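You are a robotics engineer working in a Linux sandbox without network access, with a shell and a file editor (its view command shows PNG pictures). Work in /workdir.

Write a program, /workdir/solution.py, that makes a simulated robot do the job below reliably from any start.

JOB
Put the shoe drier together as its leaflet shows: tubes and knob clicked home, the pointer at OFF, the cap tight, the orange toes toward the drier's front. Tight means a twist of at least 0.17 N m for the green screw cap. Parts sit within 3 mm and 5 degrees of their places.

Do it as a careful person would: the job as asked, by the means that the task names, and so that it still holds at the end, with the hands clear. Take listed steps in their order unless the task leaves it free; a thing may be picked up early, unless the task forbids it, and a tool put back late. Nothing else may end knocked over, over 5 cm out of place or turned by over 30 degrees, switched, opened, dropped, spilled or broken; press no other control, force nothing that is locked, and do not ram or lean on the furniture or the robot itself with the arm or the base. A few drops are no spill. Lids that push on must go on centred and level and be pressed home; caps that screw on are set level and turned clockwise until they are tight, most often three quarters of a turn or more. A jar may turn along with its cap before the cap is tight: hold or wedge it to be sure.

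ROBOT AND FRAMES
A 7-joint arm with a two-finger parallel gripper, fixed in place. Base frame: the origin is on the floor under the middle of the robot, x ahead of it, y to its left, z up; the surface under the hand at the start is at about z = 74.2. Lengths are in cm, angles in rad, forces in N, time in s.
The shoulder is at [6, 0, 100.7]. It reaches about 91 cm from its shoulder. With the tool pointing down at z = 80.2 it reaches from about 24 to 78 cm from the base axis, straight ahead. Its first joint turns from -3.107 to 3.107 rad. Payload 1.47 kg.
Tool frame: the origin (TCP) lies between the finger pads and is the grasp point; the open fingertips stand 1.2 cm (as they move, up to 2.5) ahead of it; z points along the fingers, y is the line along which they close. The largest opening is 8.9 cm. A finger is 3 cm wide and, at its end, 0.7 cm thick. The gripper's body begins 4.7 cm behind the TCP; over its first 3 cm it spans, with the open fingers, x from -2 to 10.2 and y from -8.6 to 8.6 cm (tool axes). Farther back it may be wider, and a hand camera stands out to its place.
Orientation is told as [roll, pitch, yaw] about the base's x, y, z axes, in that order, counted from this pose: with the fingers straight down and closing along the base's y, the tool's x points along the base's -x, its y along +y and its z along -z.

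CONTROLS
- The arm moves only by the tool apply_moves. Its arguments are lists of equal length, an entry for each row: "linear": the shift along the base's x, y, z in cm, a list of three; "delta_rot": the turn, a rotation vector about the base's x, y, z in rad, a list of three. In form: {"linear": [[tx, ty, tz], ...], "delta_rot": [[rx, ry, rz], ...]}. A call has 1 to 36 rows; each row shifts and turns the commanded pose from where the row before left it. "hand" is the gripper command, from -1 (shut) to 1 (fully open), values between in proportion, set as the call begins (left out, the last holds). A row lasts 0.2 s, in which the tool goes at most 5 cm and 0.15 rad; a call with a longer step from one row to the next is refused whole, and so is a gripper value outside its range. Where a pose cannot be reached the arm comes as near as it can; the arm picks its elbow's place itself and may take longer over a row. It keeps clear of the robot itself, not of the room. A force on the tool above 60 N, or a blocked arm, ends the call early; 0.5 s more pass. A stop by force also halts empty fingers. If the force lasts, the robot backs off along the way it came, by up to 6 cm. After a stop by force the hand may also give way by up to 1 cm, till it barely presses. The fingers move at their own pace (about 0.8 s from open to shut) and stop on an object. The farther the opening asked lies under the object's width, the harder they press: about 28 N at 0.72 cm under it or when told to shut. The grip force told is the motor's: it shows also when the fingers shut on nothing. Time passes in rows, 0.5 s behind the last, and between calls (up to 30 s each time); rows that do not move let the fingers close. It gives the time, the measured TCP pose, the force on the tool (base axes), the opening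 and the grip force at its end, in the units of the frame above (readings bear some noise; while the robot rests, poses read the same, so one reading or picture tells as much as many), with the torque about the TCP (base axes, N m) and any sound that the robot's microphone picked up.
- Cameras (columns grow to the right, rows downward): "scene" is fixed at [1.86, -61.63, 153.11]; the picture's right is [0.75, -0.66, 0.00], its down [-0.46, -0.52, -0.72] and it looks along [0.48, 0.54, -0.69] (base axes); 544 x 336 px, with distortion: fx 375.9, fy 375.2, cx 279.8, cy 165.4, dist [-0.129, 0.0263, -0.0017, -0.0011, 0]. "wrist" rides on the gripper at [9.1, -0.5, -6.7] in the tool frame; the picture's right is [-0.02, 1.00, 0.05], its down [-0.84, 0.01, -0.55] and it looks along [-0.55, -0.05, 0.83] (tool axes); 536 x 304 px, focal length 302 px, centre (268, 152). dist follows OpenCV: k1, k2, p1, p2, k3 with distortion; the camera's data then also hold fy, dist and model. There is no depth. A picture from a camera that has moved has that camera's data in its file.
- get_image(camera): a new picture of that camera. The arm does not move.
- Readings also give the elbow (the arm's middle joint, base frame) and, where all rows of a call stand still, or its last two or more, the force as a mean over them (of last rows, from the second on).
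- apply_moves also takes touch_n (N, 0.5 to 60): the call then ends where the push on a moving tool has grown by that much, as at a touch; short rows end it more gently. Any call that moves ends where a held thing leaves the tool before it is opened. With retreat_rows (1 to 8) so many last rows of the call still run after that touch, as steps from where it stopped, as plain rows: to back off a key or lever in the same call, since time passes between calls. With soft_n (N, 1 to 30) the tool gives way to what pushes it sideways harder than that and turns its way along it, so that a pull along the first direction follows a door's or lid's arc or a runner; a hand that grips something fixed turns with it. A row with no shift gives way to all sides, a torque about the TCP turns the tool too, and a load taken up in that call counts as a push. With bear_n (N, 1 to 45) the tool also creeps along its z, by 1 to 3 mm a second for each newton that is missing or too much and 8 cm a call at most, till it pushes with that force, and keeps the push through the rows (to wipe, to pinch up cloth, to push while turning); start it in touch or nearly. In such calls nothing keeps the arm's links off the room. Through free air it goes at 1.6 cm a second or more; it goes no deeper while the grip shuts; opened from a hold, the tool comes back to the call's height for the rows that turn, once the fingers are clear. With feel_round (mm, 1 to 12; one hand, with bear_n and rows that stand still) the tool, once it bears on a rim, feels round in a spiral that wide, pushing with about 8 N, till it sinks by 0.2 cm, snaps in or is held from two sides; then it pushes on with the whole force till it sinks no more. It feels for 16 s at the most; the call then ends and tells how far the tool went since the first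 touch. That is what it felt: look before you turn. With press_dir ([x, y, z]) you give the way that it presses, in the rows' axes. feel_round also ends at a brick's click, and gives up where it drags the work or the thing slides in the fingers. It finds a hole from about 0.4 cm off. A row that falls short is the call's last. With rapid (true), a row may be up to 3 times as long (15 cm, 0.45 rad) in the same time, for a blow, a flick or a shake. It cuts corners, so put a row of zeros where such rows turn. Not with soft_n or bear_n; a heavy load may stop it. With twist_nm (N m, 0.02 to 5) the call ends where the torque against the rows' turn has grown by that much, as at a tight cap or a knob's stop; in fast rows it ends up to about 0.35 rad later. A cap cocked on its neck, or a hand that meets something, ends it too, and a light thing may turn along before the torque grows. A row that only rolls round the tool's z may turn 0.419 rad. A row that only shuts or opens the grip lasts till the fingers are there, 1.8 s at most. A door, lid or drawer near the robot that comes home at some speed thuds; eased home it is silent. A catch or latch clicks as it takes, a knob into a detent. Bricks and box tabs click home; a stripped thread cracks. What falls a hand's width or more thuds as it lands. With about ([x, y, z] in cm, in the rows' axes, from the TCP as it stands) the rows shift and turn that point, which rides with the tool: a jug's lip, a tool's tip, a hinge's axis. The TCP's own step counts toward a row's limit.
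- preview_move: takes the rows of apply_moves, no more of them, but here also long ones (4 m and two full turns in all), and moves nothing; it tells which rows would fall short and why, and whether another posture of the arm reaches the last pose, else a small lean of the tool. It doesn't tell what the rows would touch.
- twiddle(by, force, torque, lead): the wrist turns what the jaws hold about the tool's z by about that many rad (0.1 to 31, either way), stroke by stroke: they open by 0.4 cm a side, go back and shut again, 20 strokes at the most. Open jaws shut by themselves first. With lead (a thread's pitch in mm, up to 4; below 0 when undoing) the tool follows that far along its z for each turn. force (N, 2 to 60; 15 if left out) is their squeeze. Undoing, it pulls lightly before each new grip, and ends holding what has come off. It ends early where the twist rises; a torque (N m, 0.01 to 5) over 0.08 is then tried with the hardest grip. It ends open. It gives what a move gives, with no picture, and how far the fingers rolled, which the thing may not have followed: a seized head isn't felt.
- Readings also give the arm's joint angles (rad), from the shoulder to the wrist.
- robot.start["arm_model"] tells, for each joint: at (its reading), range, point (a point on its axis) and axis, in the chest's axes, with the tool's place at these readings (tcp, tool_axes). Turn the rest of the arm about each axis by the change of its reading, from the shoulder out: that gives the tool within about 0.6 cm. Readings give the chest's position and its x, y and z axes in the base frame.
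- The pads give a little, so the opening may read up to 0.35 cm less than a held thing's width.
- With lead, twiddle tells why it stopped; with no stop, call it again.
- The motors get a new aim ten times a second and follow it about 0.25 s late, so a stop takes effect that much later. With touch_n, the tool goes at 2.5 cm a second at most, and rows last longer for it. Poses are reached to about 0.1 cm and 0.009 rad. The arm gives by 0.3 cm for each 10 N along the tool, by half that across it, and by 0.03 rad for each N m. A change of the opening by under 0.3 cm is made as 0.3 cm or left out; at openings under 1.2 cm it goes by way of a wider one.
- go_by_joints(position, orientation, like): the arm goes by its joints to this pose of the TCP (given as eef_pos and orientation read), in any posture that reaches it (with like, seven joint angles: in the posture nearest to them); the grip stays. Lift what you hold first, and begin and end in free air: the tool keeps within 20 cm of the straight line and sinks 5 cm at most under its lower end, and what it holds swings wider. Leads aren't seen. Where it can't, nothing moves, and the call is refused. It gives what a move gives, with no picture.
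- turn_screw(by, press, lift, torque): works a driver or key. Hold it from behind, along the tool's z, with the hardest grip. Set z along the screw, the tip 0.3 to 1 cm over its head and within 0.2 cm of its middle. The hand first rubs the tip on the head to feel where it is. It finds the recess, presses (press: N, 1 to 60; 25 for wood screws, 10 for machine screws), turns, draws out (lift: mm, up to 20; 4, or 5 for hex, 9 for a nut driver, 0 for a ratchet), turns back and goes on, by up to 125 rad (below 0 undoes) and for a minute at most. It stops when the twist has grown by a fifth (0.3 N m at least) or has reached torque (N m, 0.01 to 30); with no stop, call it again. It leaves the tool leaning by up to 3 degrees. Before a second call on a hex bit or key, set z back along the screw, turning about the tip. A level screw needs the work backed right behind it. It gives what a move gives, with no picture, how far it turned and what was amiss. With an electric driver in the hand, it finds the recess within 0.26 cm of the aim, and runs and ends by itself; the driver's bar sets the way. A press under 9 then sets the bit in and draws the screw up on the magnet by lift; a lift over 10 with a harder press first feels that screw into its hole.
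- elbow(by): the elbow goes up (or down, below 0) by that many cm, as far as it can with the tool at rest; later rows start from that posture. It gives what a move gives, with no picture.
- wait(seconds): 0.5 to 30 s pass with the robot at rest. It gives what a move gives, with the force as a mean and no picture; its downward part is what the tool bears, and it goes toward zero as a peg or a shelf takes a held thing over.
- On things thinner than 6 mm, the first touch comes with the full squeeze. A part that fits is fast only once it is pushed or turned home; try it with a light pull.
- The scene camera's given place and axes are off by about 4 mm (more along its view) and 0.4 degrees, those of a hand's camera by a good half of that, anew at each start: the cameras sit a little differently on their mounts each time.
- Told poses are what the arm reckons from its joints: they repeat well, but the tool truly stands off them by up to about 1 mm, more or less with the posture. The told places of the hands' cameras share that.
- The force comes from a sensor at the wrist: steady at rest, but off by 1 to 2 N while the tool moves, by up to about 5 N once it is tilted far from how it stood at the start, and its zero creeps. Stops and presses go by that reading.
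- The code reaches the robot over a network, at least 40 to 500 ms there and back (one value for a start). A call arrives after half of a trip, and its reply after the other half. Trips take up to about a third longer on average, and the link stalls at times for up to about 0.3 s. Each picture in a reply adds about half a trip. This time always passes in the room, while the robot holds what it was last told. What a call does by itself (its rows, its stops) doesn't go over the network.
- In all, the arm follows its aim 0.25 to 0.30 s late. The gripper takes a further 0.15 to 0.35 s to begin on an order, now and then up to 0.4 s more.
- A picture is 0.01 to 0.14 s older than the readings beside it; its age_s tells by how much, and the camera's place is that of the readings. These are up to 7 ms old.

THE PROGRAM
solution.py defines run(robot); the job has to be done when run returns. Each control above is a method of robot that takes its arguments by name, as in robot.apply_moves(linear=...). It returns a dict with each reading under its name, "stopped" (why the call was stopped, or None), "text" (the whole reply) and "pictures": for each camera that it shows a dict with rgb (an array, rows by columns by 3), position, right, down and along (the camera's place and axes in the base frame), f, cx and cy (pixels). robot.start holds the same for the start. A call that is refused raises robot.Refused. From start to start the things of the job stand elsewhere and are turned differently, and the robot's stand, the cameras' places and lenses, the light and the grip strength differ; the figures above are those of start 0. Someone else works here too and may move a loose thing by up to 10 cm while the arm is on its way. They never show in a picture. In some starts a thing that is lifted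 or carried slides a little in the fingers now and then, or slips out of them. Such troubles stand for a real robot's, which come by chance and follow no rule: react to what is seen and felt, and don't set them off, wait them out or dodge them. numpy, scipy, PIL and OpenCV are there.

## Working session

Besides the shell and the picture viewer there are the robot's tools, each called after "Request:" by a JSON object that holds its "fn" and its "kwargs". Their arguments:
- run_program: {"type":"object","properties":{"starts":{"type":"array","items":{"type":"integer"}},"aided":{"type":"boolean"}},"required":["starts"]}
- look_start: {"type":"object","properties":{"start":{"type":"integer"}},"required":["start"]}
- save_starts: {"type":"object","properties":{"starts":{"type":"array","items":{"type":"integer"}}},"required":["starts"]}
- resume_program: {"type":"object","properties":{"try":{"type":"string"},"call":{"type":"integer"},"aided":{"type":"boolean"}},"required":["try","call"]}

Start 0 reads:
time: 0.0
eef_pos: [37.88, 19.46, 107.42]
orientation: [0.0, -0.002, 0.002]
wrist_force: [0.1, -0.2, 0.0]
torque: [0.02, 0.01, 0.0]
gripper_width: 8.88
grasp_force: 0.0
joint angles: [1.545, -0.543, -0.756, 2.075, -0.367, 1.484, -2.244]
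elbow: [9.3, -12.02, 127.8]
chest position: [0.0, 0.02, 100.71]
chest axes: [[1.0, 0.0004, 0.0], [-0.0004, 1.0, 0.0], [0.0, 0.0, 1.0]]
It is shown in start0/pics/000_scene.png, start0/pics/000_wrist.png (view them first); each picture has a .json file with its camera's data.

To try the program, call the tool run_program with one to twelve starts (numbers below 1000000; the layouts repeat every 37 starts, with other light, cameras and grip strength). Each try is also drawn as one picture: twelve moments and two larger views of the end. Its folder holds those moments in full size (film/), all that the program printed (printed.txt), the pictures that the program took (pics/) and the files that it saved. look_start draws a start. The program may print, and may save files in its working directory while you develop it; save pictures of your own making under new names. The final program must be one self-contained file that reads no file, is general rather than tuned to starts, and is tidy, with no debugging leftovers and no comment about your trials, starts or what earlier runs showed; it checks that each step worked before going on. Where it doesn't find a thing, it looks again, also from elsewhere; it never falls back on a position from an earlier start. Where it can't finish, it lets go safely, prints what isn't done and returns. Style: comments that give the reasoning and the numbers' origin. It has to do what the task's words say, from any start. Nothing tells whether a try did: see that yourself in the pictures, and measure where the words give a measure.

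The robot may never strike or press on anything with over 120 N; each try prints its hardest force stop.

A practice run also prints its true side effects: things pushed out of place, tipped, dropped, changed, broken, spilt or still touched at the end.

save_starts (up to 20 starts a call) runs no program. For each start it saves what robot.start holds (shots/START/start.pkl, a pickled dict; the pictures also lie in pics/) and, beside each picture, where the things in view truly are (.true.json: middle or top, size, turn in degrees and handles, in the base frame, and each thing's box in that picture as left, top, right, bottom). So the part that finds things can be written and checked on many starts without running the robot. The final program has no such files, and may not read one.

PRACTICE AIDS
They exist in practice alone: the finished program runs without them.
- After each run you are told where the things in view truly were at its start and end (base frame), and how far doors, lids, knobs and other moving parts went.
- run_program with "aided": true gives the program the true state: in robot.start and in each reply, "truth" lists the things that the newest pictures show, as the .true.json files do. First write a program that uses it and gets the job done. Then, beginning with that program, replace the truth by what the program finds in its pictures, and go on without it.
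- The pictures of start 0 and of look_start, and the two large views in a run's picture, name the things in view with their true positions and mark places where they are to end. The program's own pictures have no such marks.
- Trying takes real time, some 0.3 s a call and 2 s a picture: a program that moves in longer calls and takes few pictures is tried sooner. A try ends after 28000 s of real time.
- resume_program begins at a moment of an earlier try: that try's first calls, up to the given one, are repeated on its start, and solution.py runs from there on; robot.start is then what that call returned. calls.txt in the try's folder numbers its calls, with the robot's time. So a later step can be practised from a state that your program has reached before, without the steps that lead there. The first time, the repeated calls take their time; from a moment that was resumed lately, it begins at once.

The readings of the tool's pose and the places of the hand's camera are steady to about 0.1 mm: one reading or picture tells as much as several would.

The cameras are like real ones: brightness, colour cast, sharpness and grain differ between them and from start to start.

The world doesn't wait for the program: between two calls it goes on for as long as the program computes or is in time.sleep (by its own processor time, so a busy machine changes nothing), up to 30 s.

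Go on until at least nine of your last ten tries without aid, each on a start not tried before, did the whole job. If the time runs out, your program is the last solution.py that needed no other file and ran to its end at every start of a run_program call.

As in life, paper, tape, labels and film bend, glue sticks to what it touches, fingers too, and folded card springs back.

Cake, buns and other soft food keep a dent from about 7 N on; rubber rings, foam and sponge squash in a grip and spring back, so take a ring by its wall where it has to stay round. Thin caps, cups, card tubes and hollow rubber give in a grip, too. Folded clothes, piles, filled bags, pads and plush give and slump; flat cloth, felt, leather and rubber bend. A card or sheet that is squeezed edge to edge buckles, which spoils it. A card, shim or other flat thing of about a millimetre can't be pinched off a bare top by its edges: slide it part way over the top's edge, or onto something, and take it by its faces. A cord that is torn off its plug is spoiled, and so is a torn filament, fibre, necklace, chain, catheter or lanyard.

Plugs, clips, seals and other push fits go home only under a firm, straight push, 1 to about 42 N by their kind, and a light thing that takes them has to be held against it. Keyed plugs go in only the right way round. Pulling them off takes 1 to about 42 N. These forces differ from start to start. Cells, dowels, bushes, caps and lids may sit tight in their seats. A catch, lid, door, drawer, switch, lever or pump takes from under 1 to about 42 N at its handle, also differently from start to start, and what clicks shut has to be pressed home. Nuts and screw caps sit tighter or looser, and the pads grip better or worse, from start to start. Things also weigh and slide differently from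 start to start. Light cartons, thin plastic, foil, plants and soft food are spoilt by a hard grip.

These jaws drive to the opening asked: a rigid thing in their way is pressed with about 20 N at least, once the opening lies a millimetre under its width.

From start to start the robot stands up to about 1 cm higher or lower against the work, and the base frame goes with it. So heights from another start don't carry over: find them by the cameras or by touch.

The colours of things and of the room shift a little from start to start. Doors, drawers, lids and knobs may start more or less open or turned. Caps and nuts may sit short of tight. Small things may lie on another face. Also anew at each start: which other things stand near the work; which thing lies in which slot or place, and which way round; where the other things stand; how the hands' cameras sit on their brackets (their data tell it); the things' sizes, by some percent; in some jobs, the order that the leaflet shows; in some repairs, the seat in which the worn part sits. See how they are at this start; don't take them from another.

```bash
cd /workdir; ls -laR . | head -50; cat start0/pics/*.json; nproc; python3 -c "import cv2, numpy, scipy; print(cv2.__version__, numpy.__version__, scipy.__version__)"
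```

```text
.:
total 16
drwxr-xr-x  4 agent agent 4096 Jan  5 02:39 .
drwxr-xr-x 22 root  root  4096 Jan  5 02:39 ..
drwxr-xr-x  2 agent agent 4096 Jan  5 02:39 pics
drwxr-xr-x  3 agent agent 4096 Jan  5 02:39 start0

./pics:
total 8
drwxr-xr-x 2 agent agent 4096 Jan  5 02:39 .
drwxr-xr-x 4 agent agent 4096 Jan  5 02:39 ..

./start0:
total 12
drwxr-xr-x 3 agent agent 4096 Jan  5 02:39 .
drwxr-xr-x 4 agent agent 4096 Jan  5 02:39 ..
drwxr-xr-x 2 agent agent 4096 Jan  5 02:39 pics

./start0/pics:
total 544
drwxr-xr-x 2 agent agent   4096 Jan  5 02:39 .
drwxr-xr-x 3 agent agent   4096 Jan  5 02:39 ..
-rw-r--r-- 1 agent agent    273 Jan  1  1970 000_scene.json
-rw-r--r-- 1 agent agent 278492 Jan  1  1970 000_scene.png
-rw-r--r-- 1 agent agent    195 Jan  1  1970 000_wrist.json
-rw-r--r-- 1 agent agent 258419 Jan  1  1970 000_wrist.png
{"position": [1.86, -61.63, 153.11], "right": [0.752, -0.6592, 0.0], "down": [-0.4555, -0.5196, -0.7229], "along": [0.4765, 0.5436, -0.691], "f": 375.9, "cx": 279.8, "cy": 165.4, "fy": 375.2, "dist": [-0.129, 0.0263, -0.0017, -0.0011, 0], "model": "radial", "age_s": 0.099}{"position": [28.65, 18.86, 114.1], "right": [0.0172, 0.9987, -0.0479], "down": [0.8344, 0.0121, 0.551], "along": [0.5508, -0.0495, -0.8332], "f": 301.8, "cx": 268.0, "cy": 152.0, "age_s": 0.038}2
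4.12.0 2.3.5 1.16.1
```

View /workdir/start0/pics/000_scene.png

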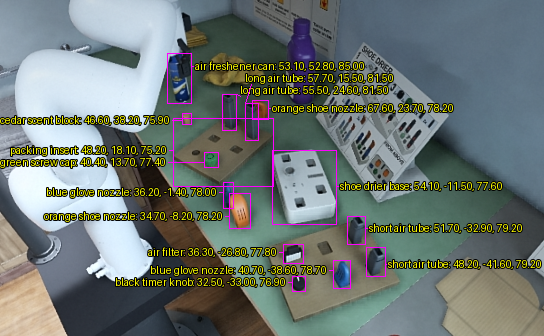

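View /workdir/start0/pics/000_wrist.png

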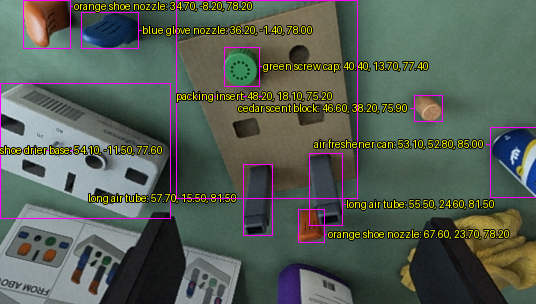

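Request:
{"fn": "save_starts", "kwargs": {"starts": [0,1,2,3,4,5,6,7,8,9,10,11,12,13,14,15,16,17,18,19]}}

```text
shots/0: start.pkl, pics/000_scene.true.json, pics/000_wrist.true.json
shots/1: start.pkl, pics/000_scene.true.json, pics/000_wrist.true.json
shots/2: start.pkl, pics/000_scene.true.json, pics/000_wrist.true.json
shots/3: start.pkl, pics/000_scene.true.json, pics/000_wrist.true.json
shots/4: start.pkl, pics/000_scene.true.json, pics/000_wrist.true.json
shots/5: start.pkl, pics/000_scene.true.json, pics/000_wrist.true.json
shots/6: start.pkl, pics/000_scene.true.json, pics/000_wrist.true.json
shots/7: start.pkl, pics/000_scene.true.json, pics/000_wrist.true.json
shots/8: start.pkl, pics/000_scene.true.json, pics/000_wrist.true.json
shots/9: start.pkl, pics/000_scene.true.json, pics/000_wrist.true.json
shots/10: start.pkl, pics/000_scene.true.json, pics/000_wrist.true.json
shots/11: start.pkl, pics/000_scene.true.json, pics/000_wrist.true.json
shots/12: start.pkl, pics/000_scene.true.json, pics/000_wrist.true.json
shots/13: start.pkl, pics/000_scene.true.json, pics/000_wrist.true.json
shots/14: start.pkl, pics/000_scene.true.json, pics/000_wrist.true.json
shots/15: start.pkl, pics/000_scene.true.json, pics/000_wrist.true.json
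shots/16: start.pkl, pics/000_scene.true.json, pics/000_wrist.true.json
shots/17: start.pkl, pics/000_scene.true.json, pics/000_wrist.true.json
shots/18: start.pkl, pics/000_scene.true.json, pics/000_wrist.true.json
shots/19: start.pkl, pics/000_scene.true.json, pics/000_wrist.true.json
```

```bash
cd /workdir; ls -R shots/0; cat shots/0/pics/*scene*.true.json; python3 -c "
import pickle
d=pickle.load(open('shots/0/start.pkl','rb'))
for k,v in d.items():
    if k!='pictures': print(k,v)
for c,p in d['pictures'].items(): print(c,{k:(v if k!='rgb' else v.shape) for k,v in p.items()})
"
```

```text
shots/0:
pics
start.pkl

shots/0/pics:
000_scene.json
000_scene.png
000_scene.true.json
000_wrist.json
000_wrist.png
000_wrist.true.json
{"time_s": 0.0, "things": [{"name": "shoe drier base", "centre": [54.1, -11.5, 77.6], "size": [22.0, 12.7, 6.7], "yaw": -120.0, "tilt": 0, "foot_top_z": [74.2, 80.9], "box": [272, 150, 336, 224]}, {"name": "orange shoe nozzle", "centre": [67.6, 23.7, 78.2], "size": [4.3, 5.0, 7.9], "yaw": -74.0, "tilt": 0, "foot_top_z": [74.2, 82.2], "box": [252, 100, 268, 119]}, {"name": "blue glove nozzle", "centre": [36.2, -1.4, 78.0], "size": [3.9, 2.7, 7.5], "yaw": 69.0, "tilt": 0, "foot_top_z": [74.2, 81.7], "box": [223, 182, 233, 208]}, {"name": "orange shoe nozzle", "centre": [34.7, -8.2, 78.2], "size": [4.3, 5.0, 7.9], "yaw": 165.0, "tilt": 0, "foot_top_z": [74.2, 82.2], "box": [229, 193, 250, 228]}, {"name": "blue glove nozzle", "centre": [40.7, -38.6, 78.7], "size": [3.9, 2.7, 7.5], "yaw": 68.0, "tilt": 0, "foot_top_z": [75.0, 82.4], "box": [333, 260, 350, 288]}, {"name": "air filter", "centre": [36.3, -26.8, 77.8], "size": [1.1, 4.3, 5.7], "yaw": 67.0, "tilt": 0, "foot_top_z": [75.0, 80.7], "box": [283, 244, 303, 263]}, {"name": "cedar scent block",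 "centre": [46.6, 38.2, 75.9], "size": [2.4, 2.4, 3.4], "yaw": -48.0, "tilt": 0, "foot_top_z": [74.2, 77.6], "box": [182, 113, 191, 124]}, {"name": "long air tube", "centre": [55.5, 24.6, 81.5], "size": [3.2, 2.4, 13.1], "yaw": 103.0, "tilt": 0, "foot_top_z": [75.0, 88.0], "box": [222, 94, 236, 130]}, {"name": "short air tube", "centre": [51.7, -32.9, 79.2], "size": [3.2, 2.4, 8.4], "yaw": 70.0, "tilt": 0, "foot_top_z": [75.0, 83.4], "box": [347, 216, 365, 244]}, {"name": "long air tube", "centre": [57.7, 15.5, 81.5], "size": [3.2, 2.4, 13.1], "yaw": 101.0, "tilt": 0, "foot_top_z": [75.0, 88.0], "box": [245, 103, 258, 140]}, {"name": "short air tube", "centre": [48.2, -41.6, 79.2], "size": [3.2, 2.4, 8.4], "yaw": 68.0, "tilt": 0, "foot_top_z": [75.0, 83.4], "box": [366, 247, 385, 276]}, {"name": "green screw cap", "centre": [40.4, 13.7, 77.4], "size": [4.0, 4.0, 2.6], "yaw": 37.0, "tilt": 0, "foot_top_z": [76.1, 78.7], "box": [204, 152, 218, 167]}, {"name": "black timer knob", "centre": [32.5, -33.0, 76.9], "size": [2.9, 2.9, 1.7], "yaw": -30.0, "tilt": 0, "foot_top_z": [76.1, 77.8], "box": [292, 276, 305, 291]}, {"name": "packing insert", "centre": [48.2, 18.1, 75.2], "size": [19.6, 26.1, 1.9], "yaw": -77.0, "tilt": 0, "foot_top_z": [74.2, 76.1], "box": [173, 118, 273, 186]}, {"name": "air freshener can", "centre": [53.1, 52.8, 85.0], "size": [5.7, 5.7, 21.6], "yaw": -42.0, "tilt": 0, "foot_top_z": [74.2, 95.8], "box": [167, 53, 191, 103]}]}stopped None
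text time: 0.0
eef_pos: [37.88, 19.46, 107.42]
orientation: [0.0, -0.002, 0.002]
wrist_force: [0.1, -0.2, 0.0]
torque: [0.02, 0.01, 0.0]
gripper_width: 8.88
grasp_force: 0.0
joint angles: [1.545, -0.543, -0.756, 2.075, -0.367, 1.484, -2.244]
elbow: [9.3, -12.02, 127.8]
chest position: [0.0, 0.02, 100.71]
chest axes: [[1.0, 0.0004, 0.0], [-0.0004, 1.0, 0.0], [0.0, 0.0, 1.0]]
time 0.0
eef_pos [37.88, 19.46, 107.42]
orientation [0.0, -0.002, 0.002]
wrist_force [0.1, -0.2, 0.0]
torque [0.02, 0.01, 0.0]
gripper_width 8.88
grasp_force 0.0
joint angles [1.545, -0.543, -0.756, 2.075, -0.367, 1.484, -2.244]
elbow [9.3, -12.02, 127.8]
chest position [0.0, 0.02, 100.71]
chest axes [[1.0, 0.0004, 0.0], [-0.0004, 1.0, 0.0], [0.0, 0.0, 1.0]]
arm_model {'at': [1.54479, -0.54297, -0.75573, 2.07537, -0.36565, 1.4844, -2.24432], 'range': [[-3.05433, 3.05433], [-2.02458, 2.05949], [-3.05433, 3.05433], [-0.05236, 3.15905], [-3.05433, 3.05433], [-1.65806, 3.10669], [-3.05433, 3.05433]], 'point': [[6.0, 0.0, 0.0], [6.0, 0.0, 0.0], [5.61, -15.13, 25.09], [9.29, -11.96, 27.06], [33.09, 13.5, 31.38], [33.09, 13.5, 31.38], [37.85, 19.44, 21.69]], 'axis': [[0.0, 0.0, 1.0], [-0.9997, 0.026, 0.0], [-0.0134, -0.5165, 0.8562], [-0.7122, 0.6059, 0.3544], [0.6209, 0.7793, -0.0847], [-0.7822, 0.623, -0.002], [0.0026, 0.0, -1.0]], 'slides': [False, False, False, False, False, False, False], 'tcp': [37.89, 19.44, 6.71], 'tool_axes': [[-1.0, -0.001, -0.0026], [-0.001, 1.0, 0.0], [0.0026, 0.0, -1.0]]}
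scene {'position': array([  1.86, -61.63, 153.11]), 'right': array([ 0.752 , -0.6592,  0.    ]), 'down': array([-0.4555, -0.5196, -0.7229]), 'along': array([ 0.4765,  0.5436, -0.691 ]), 'f': 375.9, 'cx': 279.8, 'cy': 165.4, 'fy': 375.2, 'dist': array([-0.129 ,  0.0263, -0.0017, -0.0011,  0.    ]), 'model': 'radial', 'age_s': 0.099, 'rgb': (336, 544, 3)}
wrist {'position': array([ 28.65,  18.86, 114.1 ]), 'right': array([ 0.0172,  0.9987, -0.0479]), 'down': array([0.8344, 0.0121, 0.551 ]), 'along': array([ 0.5508, -0.0495, -0.8332]), 'f': 301.8, 'cx': 268.0, 'cy': 152.0, 'age_s': 0.038, 'rgb': (304, 536, 3)}
```

```bash
cd /workdir; mkdir -p v; cat > mont.py <<'E'
import sys, cv2, numpy as np
def mont(files, out, cols=2, scale=1.0):
    ims=[cv2.imread(f) if isinstance(f,str) else f for f in files]
    ims=[cv2.resize(i,None,fx=scale,fy=scale,interpolation=cv2.INTER_CUBIC) for i in ims]
    h=max(i.shape[0] for i in ims); w=max(i.shape[1] for i in ims)
    rows=(len(ims)+cols-1)//cols
    M=np.zeros((rows*h,cols*w,3),np.uint8)
    for k,i in enumerate(ims):
        if i.ndim==2: i=cv2.cvtColor(i,cv2.COLOR_GRAY2BGR)
        M[k//cols*h:k//cols*h+i.shape[0],k%cols*w:k%cols*w+i.shape[1]]=i
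    cv2.imwrite(out,M)
if __name__=='__main__':
    mont(sys.argv[4:],sys.argv[1],int(sys.argv[2]),float(sys.argv[3]))
E
python3 mont.py v/a.png 1 3 shots/0/pics/000_scene.png
python3 mont.py v/b.png 3 1.2 shots/{1,2,3,4,5,6,7,8,9}/pics/000_scene.png
python3 mont.py v/c.png 3 1.2 shots/{1,2,3,4,5,6,7,8,9}/pics/000_wrist.png
```

```text
(no output)
```

View /workdir/v/a.png

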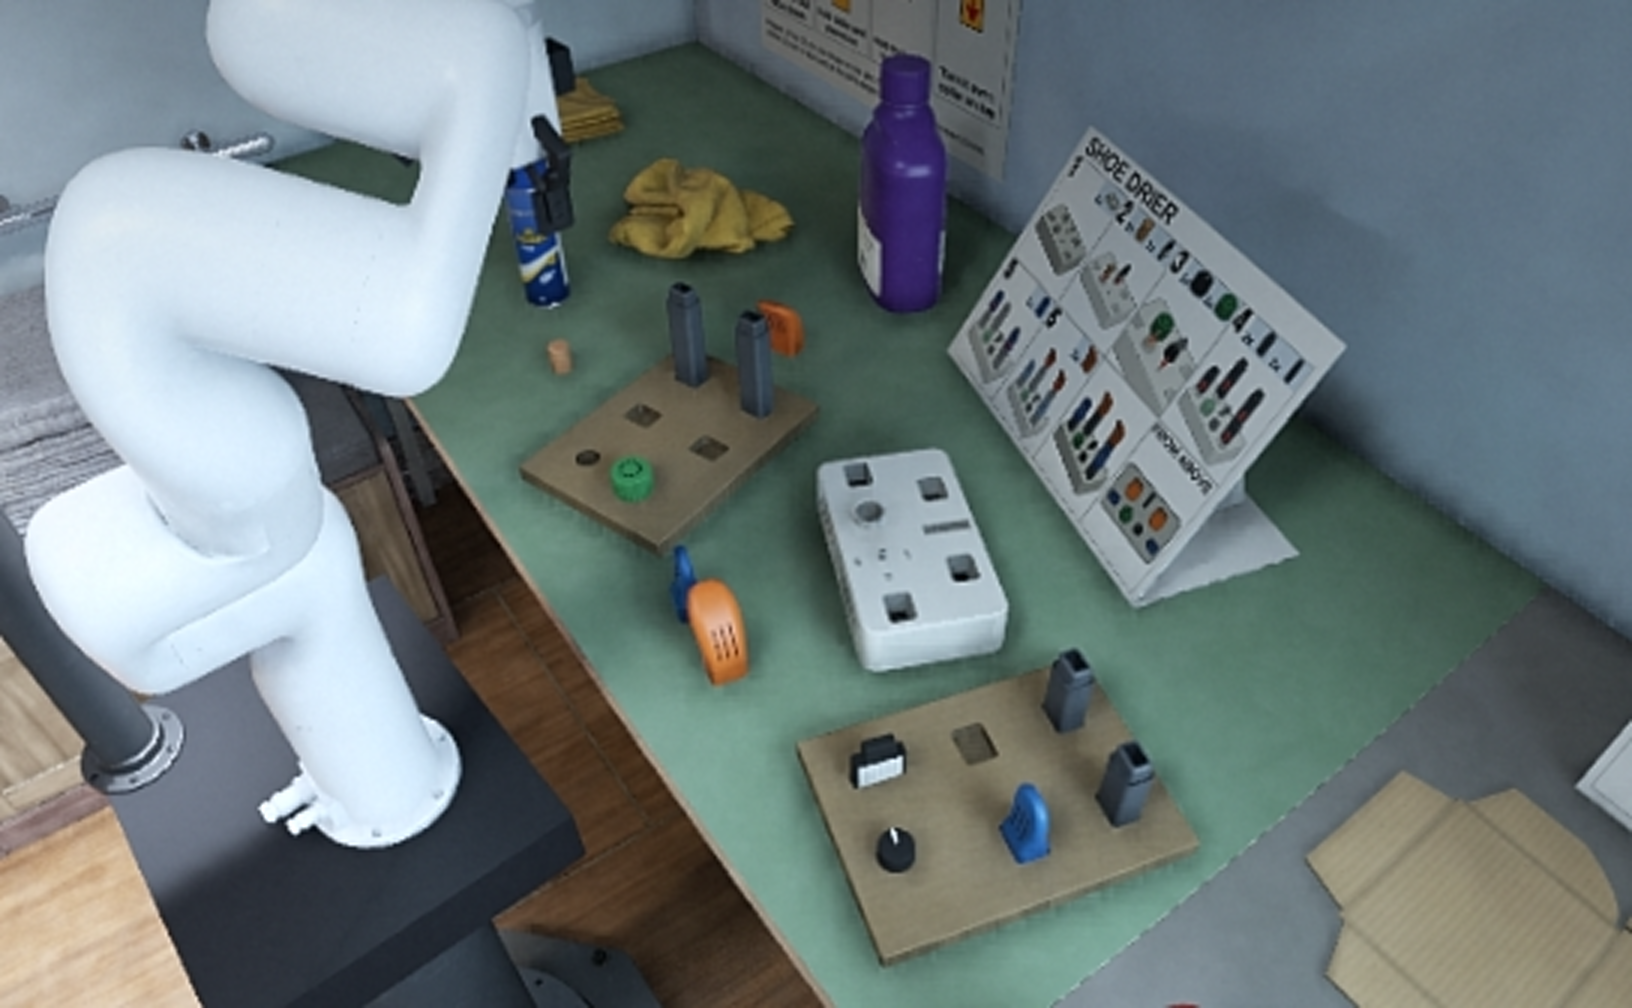

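View /workdir/v/b.png

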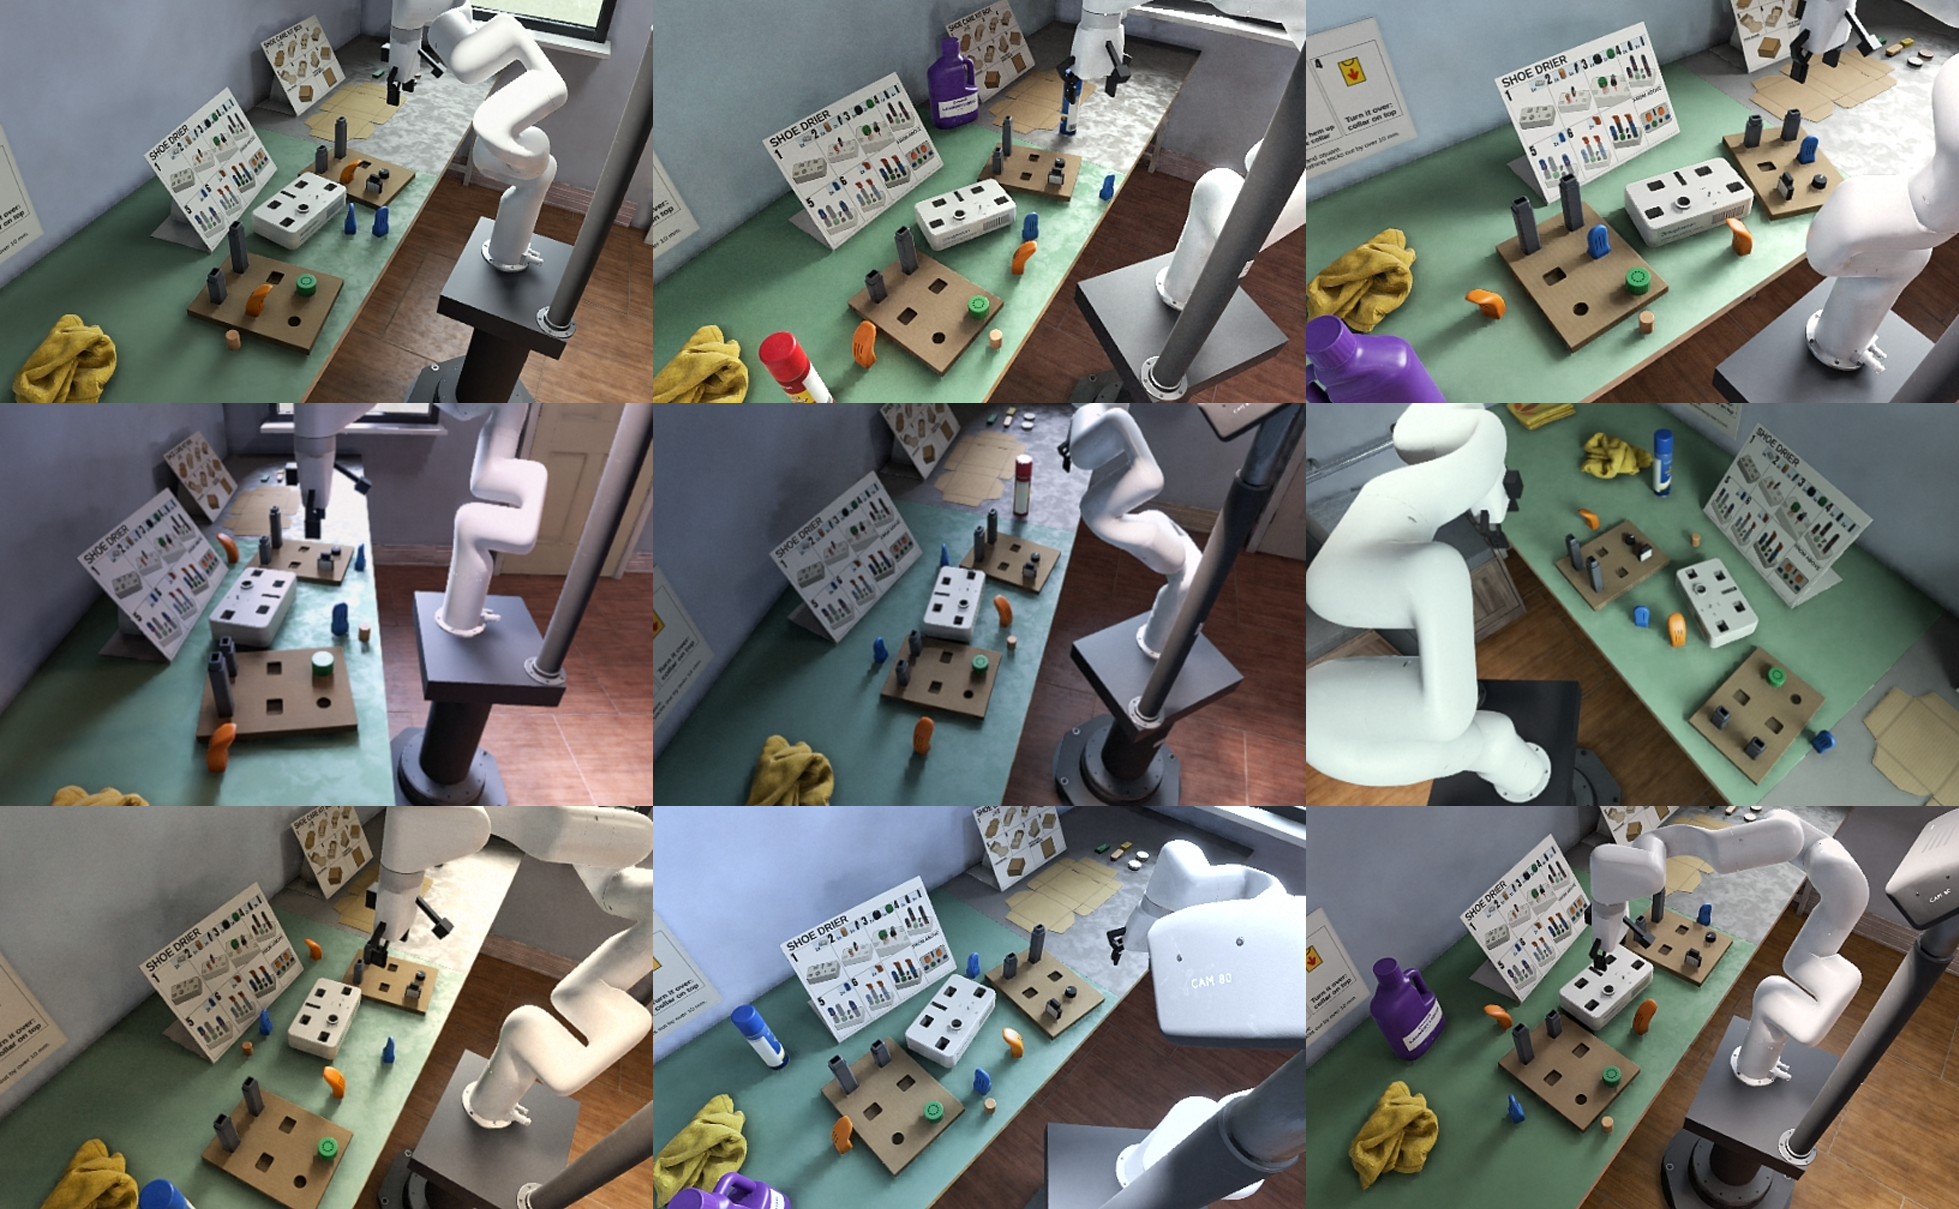

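View /workdir/v/c.png

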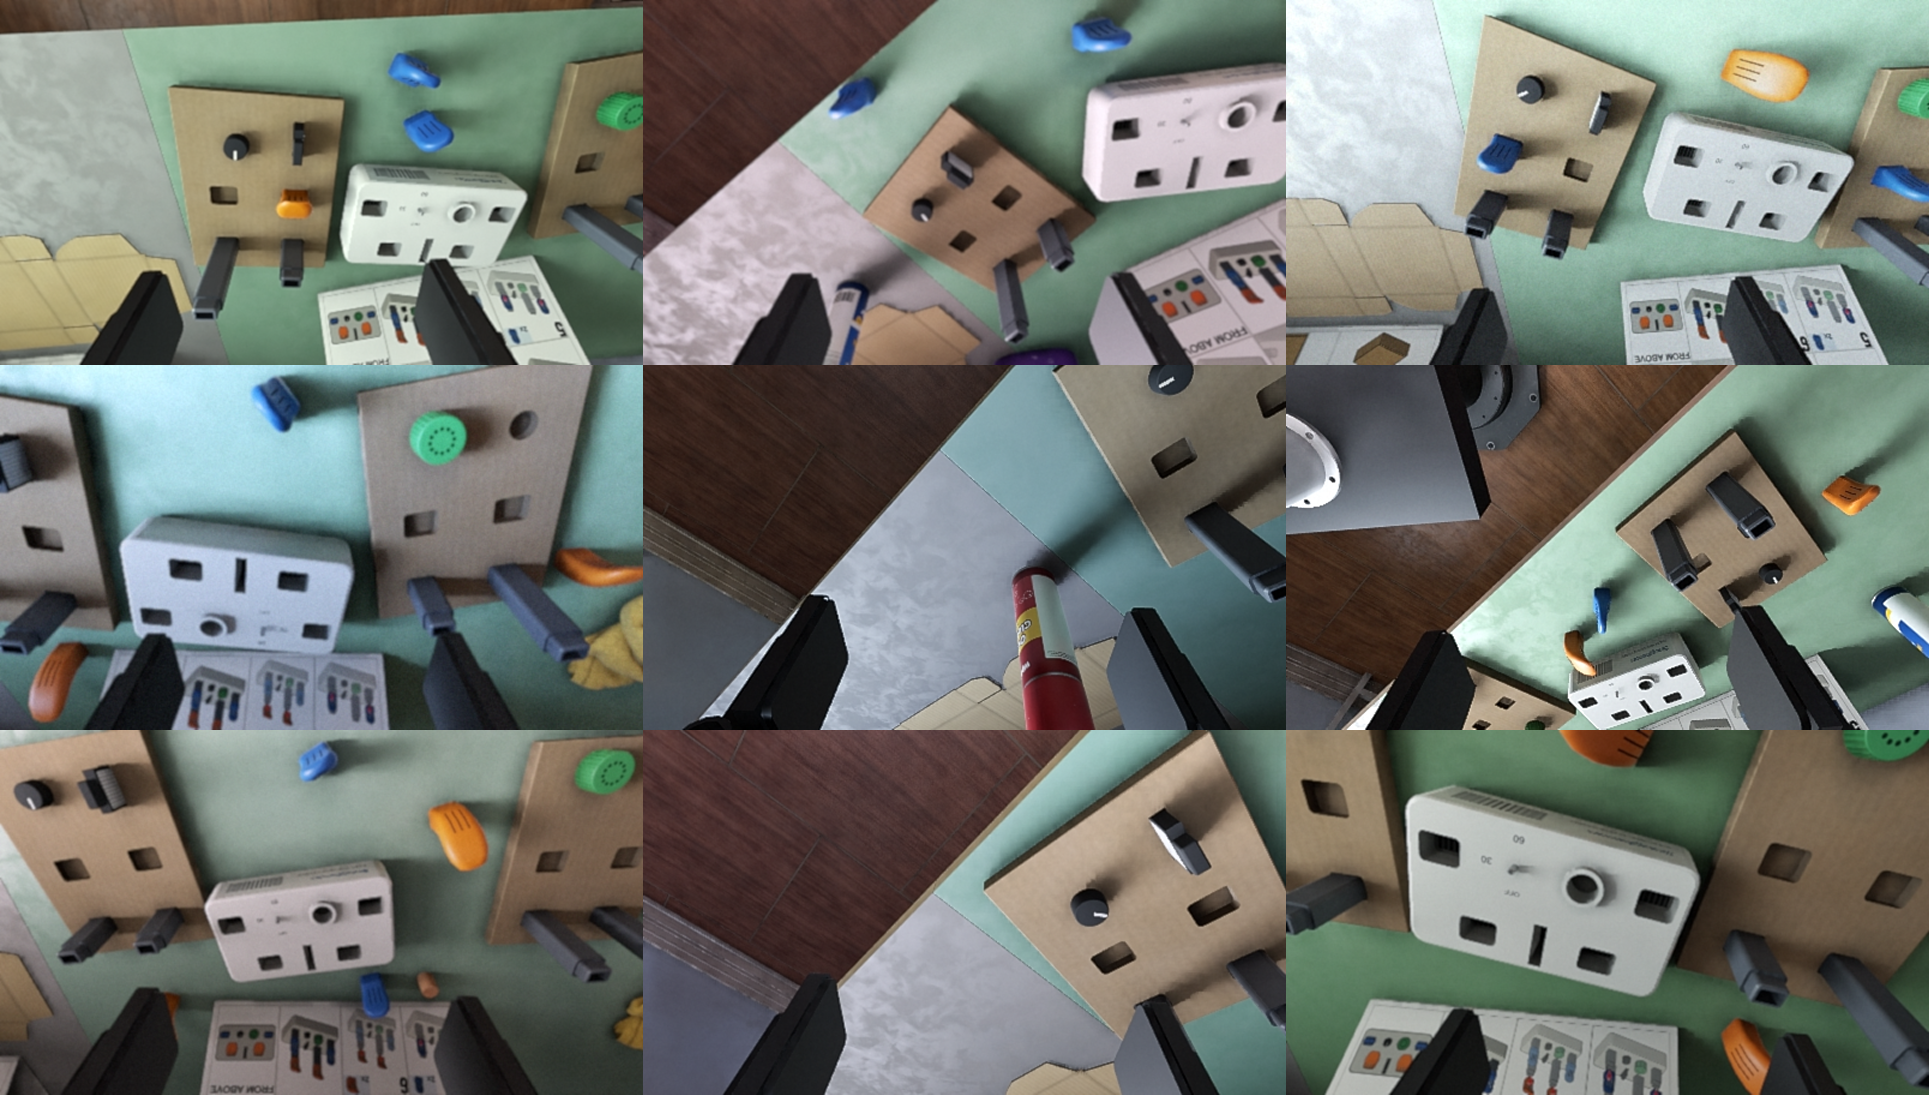

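Request:
{"fn": "look_start", "kwargs": {"start": 1}}

```text
time: 0.0
eef_pos: [41.96, -6.81, 107.86]
orientation: [0.0, 0.0, 0.002]
wrist_force: [0.0, 0.1, 0.1]
torque: [-0.02, 0.0, 0.0]
gripper_width: 8.88
grasp_force: 0.1
joint angles: [-1.609, -0.869, 0.902, 2.046, 0.649, 1.696, 2.311]
elbow: [10.89, 20.1, 122.1]
chest position: [0.01, -0.0, 100.71]
chest axes: [[1.0, 0.0005, 0.0], [-0.0005, 1.0, 0.0], [0.0, 0.0, 1.0]]
pictures: runs/002_start1/pics/000_scene.png, runs/002_start1/pics/000_wrist.png
```

```bash
cd /workdir; python3 mont.py v/a.png 1 2 runs/002_start1/pics/000_scene.png runs/002_start1/pics/000_wrist.png
cat > tab.py <<'E'
import json,sys,glob,pickle
for s in map(int,sys.argv[1:]):
    T={}
    for f in glob.glob(f'shots/{s}/pics/*.true.json'):
        for t in json.load(open(f))['things']:
            T[(t['name'],tuple(t['centre']) if 'centre' in t else 0)]=t
    d=pickle.load(open(f'shots/{s}/start.pkl','rb'))
    print('start',s,d['eef_pos'],d['orientation'],d['pictures']['wrist']['f'],d['pictures']['wrist'].get('dist'),d['pictures']['wrist']['rgb'].shape)
    for k in sorted(T):
        t=T[k]; print('   ',t['name'],t.get('centre'),t['size'],t['yaw'],t['tilt'],t['foot_top_z'],{a:b for a,b in t.items() if a not in ('name','centre','size','yaw','tilt','foot_top_z','box')} or '')
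E
python3 tab.py 1 2 4 6
```

```text
start 1 [41.96, -6.81, 107.86] [0.0, 0.0, 0.002] 246.8 None (304, 536, 3)
    air filter [47.6, -7.3, 77.4] [1.3, 4.9, 6.5] 85.0 0 [74.1, 80.6] 
    black timer knob [48.1, -15.6, 76.4] [3.3, 3.3, 1.9] -96.0 0 [75.4, 77.3] 
    blue glove nozzle [38.6, 7.2, 77.5] [4.5, 3.1, 8.5] 69.0 0 [73.3, 81.8] 
    blue glove nozzle [46.2, 10.2, 77.5] [4.5, 3.1, 8.5] 118.0 0 [73.3, 81.8] 
    cedar scent block [49.4, 57.4, 75.2] [2.8, 2.8, 3.8] 156.0 0 [73.3, 77.1] 
    green screw cap [43.6, 37.2, 76.9] [4.6, 4.6, 3.0] -1.0 0 [75.4, 78.4] 
    long air tube [61.3, 39.1, 81.6] [3.6, 2.8, 14.9] 99.0 0 [74.1, 89.0] 
    long air tube [65.5, -19.4, 81.6] [3.6, 2.8, 14.9] 85.0 0 [74.1, 89.0] 
    orange shoe nozzle [49.1, 47.9, 78.7] [4.9, 5.7, 9.0] -81.0 0 [74.1, 83.2] 
    orange shoe nozzle [55.8, -7.9, 78.7] [4.9, 5.7, 9.0] -95.0 0 [74.1, 83.2] 
    packing insert [56.2, -13.3, 74.4] [22.3, 29.7, 2.1] -95.0 0 [73.3, 75.4] 
    shoe drier base [60.6, 12.7, 77.1] [25.1, 14.4, 7.6] -95.0 0 [73.3, 80.9] 
    short air tube [59.6, 49.6, 78.9] [3.6, 2.8, 9.6] -80.0 0 [74.1, 83.7] 
    short air tube [66.3, -8.8, 78.9] [3.6, 2.8, 9.6] -96.0 0 [74.1, 83.7] 
start 2 [37.39, 11.56, 108.8] [0.0, 0.002, -0.003] 283.6 None (304, 536, 3)
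    air filter [48.0, 11.8, 78.6] [1.1, 4.4, 5.8] 142.0 0 [75.7, 81.5] 
    black timer knob [54.6, 7.2, 77.7] [2.9, 2.9, 1.7] -59.0 0 [76.8, 78.6] 
    blue glove nozzle [32.7, 26.1, 78.7] [4.0, 2.8, 7.6] 104.0 0 [74.9, 82.5] 
    blue glove nozzle [39.6, 0.3, 78.7] [4.0, 2.8, 7.6] -70.0 0 [74.9, 82.5] 
    cedar scent block [7.7, 44.2, 76.7] [2.5, 2.5, 3.4] 57.0 0 [74.9, 78.4] 
    green screw cap [14.9, 45.2, 78.2] [4.1, 4.1, 2.7] 5.0 0 [76.8, 79.5] 
    long air tube [30.9, 56.2, 82.4] [3.2, 2.5, 13.3] -56.0 0 [75.7, 89.0] 
    long air tube [65.8, 19.4, 82.4] [3.2, 2.5, 13.3] -35.0 0 [75.7, 89.0] 
    orange shoe nozzle [13.5, 68.2, 79.0] [4.4, 5.1, 8.1] 39.0 0 [74.9, 83.0] 
    orange shoe nozzle [23.6, 31.7, 79.0] [4.4, 5.1, 8.1] -26.0 0 [74.9, 83.0] 
    packing insert [56.7, 15.3, 75.9] [20.0, 26.6, 1.9] -38.0 0 [74.9, 76.8] 
    shoe drier base [43.3, 39.4, 78.3] [22.4, 12.9, 6.8] -82.0 0 [74.9, 81.7] 
    short air tube [25.6, 64.1, 80.0] [3.2, 2.5, 8.6] -56.0 0 [75.7, 84.3] 
    short air tube [58.2, 25.2, 80.0] [3.2, 2.5, 8.6] -38.0 0 [75.7, 84.3] 
start 4 [41.48, 8.3, 103.25] [0.002, 0.0, -0.002] 271.3 None (304, 536, 3)
    air filter [42.3, -21.7, 77.2] [1.3, 5.0, 6.6] 82.0 0 [73.9, 80.5] 
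    black timer knob [39.8, -31.4, 76.2] [3.3, 3.3, 1.9] 170.0 0 [75.2, 77.1] 
    blue glove nozzle [32.0, -26.5, 77.3] [4.5, 3.1, 8.6] -103.0 0 [73.0, 81.6] 
    blue glove nozzle [36.3, 5.1, 77.3] [4.5, 3.1, 8.6] -140.0 0 [73.0, 81.6] 
    cedar scent block [30.2, 7.8, 75.0] [2.8, 2.8, 3.9] -178.0 0 [73.0, 76.9] 
    green screw cap [38.9, 21.2, 76.7] [4.6, 4.6, 3.0] -137.0 0 [75.2, 78.2] 
    long air tube [56.4, 34.4, 81.4] [3.7, 2.8, 15.1] 101.0 0 [73.9, 89.0] 
    long air tube [59.7, -35.0, 81.4] [3.7, 2.8, 15.1] 82.0 0 [73.9, 89.0] 
    orange shoe nozzle [53.9, 44.6, 77.6] [5.0, 5.8, 9.2] -83.0 0 [73.0, 82.2] 
    orange shoe nozzle [74.2, -27.9, 77.6] [5.0, 5.8, 9.2] 94.0 0 [73.0, 82.2] 
    packing insert [47.8, 27.2, 74.1] [22.6, 30.2, 2.2] -79.0 0 [73.0, 75.2] 
    shoe drier base [58.3, 0.2, 76.9] [25.4, 14.6, 7.7] 83.0 0 [73.0, 80.7] 
    short air tube [58.5, 23.8, 78.7] [3.7, 2.8, 9.7] 101.0 0 [73.9, 83.6] 
    short air tube [61.2, -24.3, 78.7] [3.7, 2.8, 9.7] 82.0 0 [73.9, 83.6] 
start 6 [5.51, 38.95, 110.51] [0.0, 0.0, 0.001] 270.7 None (304, 536, 3)
    air filter [31.9, 58.5, 78.5] [1.1, 4.4, 5.8] -50.0 0 [75.6, 81.4] 
    black timer knob [27.5, 64.0, 77.6] [2.9, 2.9, 1.7] -57.0 0 [76.8, 78.5] 
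    blue glove nozzle [31.5, 38.0, 78.7] [4.0, 2.7, 7.6] -7.0 0 [74.9, 82.4] 
    blue glove nozzle [72.0, 6.4, 78.7] [4.0, 2.7, 7.6] 122.0 0 [74.9, 82.4] 
    cedar scent block [46.5, 65.1, 76.6] [2.5, 2.5, 3.4] 122.0 0 [74.9, 78.3] 
    green screw cap [63.6, 21.5, 78.1] [4.1, 4.1, 2.6] -107.0 0 [76.8, 79.4] 
    long air tube [13.0, 55.0, 82.2] [3.2, 2.5, 13.2] -51.0 0 [75.6, 88.9] 
    long air tube [19.0, 47.7, 82.2] [3.2, 2.5, 13.2] -50.0 0 [75.6, 88.9] 
    orange shoe nozzle [14.8, 71.4, 78.9] [4.4, 5.1, 8.0] -41.0 0 [74.9, 82.9] 
    orange shoe nozzle [40.3, 33.5, 78.9] [4.4, 5.1, 8.0] -164.0 0 [74.9, 82.9] 
    packing insert [22.7, 56.9, 75.8] [19.9, 26.5, 1.9] 130.0 0 [74.9, 76.8] 
    shoe drier base [50.5, 43.0, 78.3] [22.3, 12.9, 6.8] -67.0 0 [74.9, 81.6] 
    short air tube [49.5, 11.0, 79.9] [3.2, 2.5, 8.5] -46.0 0 [75.6, 84.1] 
    short air tube [56.3, 4.5, 79.9] [3.2, 2.5, 8.5] -43.0 0 [75.6, 84.1] 
```

View /workdir/v/a.png

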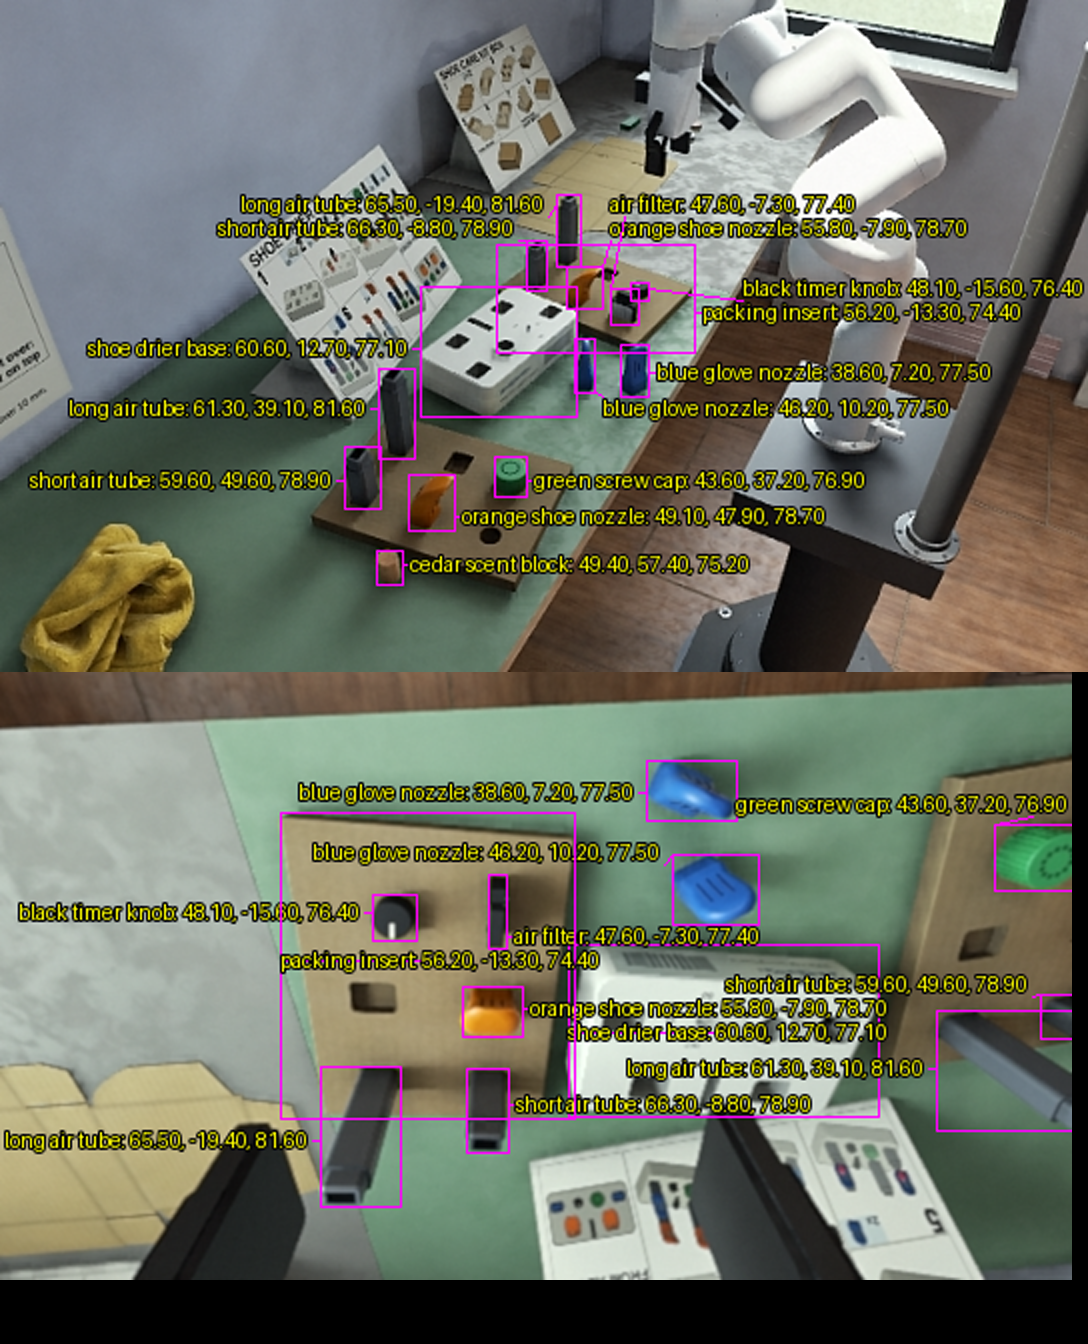

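Request:
{"fn": "save_starts", "kwargs": {"starts": [20,21,22,23,24,25,26,27,28,29,30,31,32,33,34,35,36,37,38,39]}}

```text
shots/20: start.pkl, pics/000_scene.true.json, pics/000_wrist.true.json
shots/21: start.pkl, pics/000_scene.true.json, pics/000_wrist.true.json
shots/22: start.pkl, pics/000_scene.true.json, pics/000_wrist.true.json
shots/23: start.pkl, pics/000_scene.true.json, pics/000_wrist.true.json
shots/24: start.pkl, pics/000_scene.true.json, pics/000_wrist.true.json
shots/25: start.pkl, pics/000_scene.true.json, pics/000_wrist.true.json
shots/26: start.pkl, pics/000_scene.true.json, pics/000_wrist.true.json
shots/27: start.pkl, pics/000_scene.true.json, pics/000_wrist.true.json
shots/28: start.pkl, pics/000_scene.true.json, pics/000_wrist.true.json
shots/29: start.pkl, pics/000_scene.true.json, pics/000_wrist.true.json
shots/30: start.pkl, pics/000_scene.true.json, pics/000_wrist.true.json
shots/31: start.pkl, pics/000_scene.true.json, pics/000_wrist.true.json
shots/32: start.pkl, pics/000_scene.true.json, pics/000_wrist.true.json
shots/33: start.pkl, pics/000_scene.true.json, pics/000_wrist.true.json
shots/34: start.pkl, pics/000_scene.true.json, pics/000_wrist.true.json
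shots/35: start.pkl, pics/000_scene.true.json, pics/000_wrist.true.json
shots/36: start.pkl, pics/000_scene.true.json, pics/000_wrist.true.json
shots/37: start.pkl, pics/000_scene.true.json, pics/000_wrist.true.json
shots/38: start.pkl, pics/000_scene.true.json, pics/000_wrist.true.json
shots/39: start.pkl, pics/000_scene.true.json, pics/000_wrist.true.json
```

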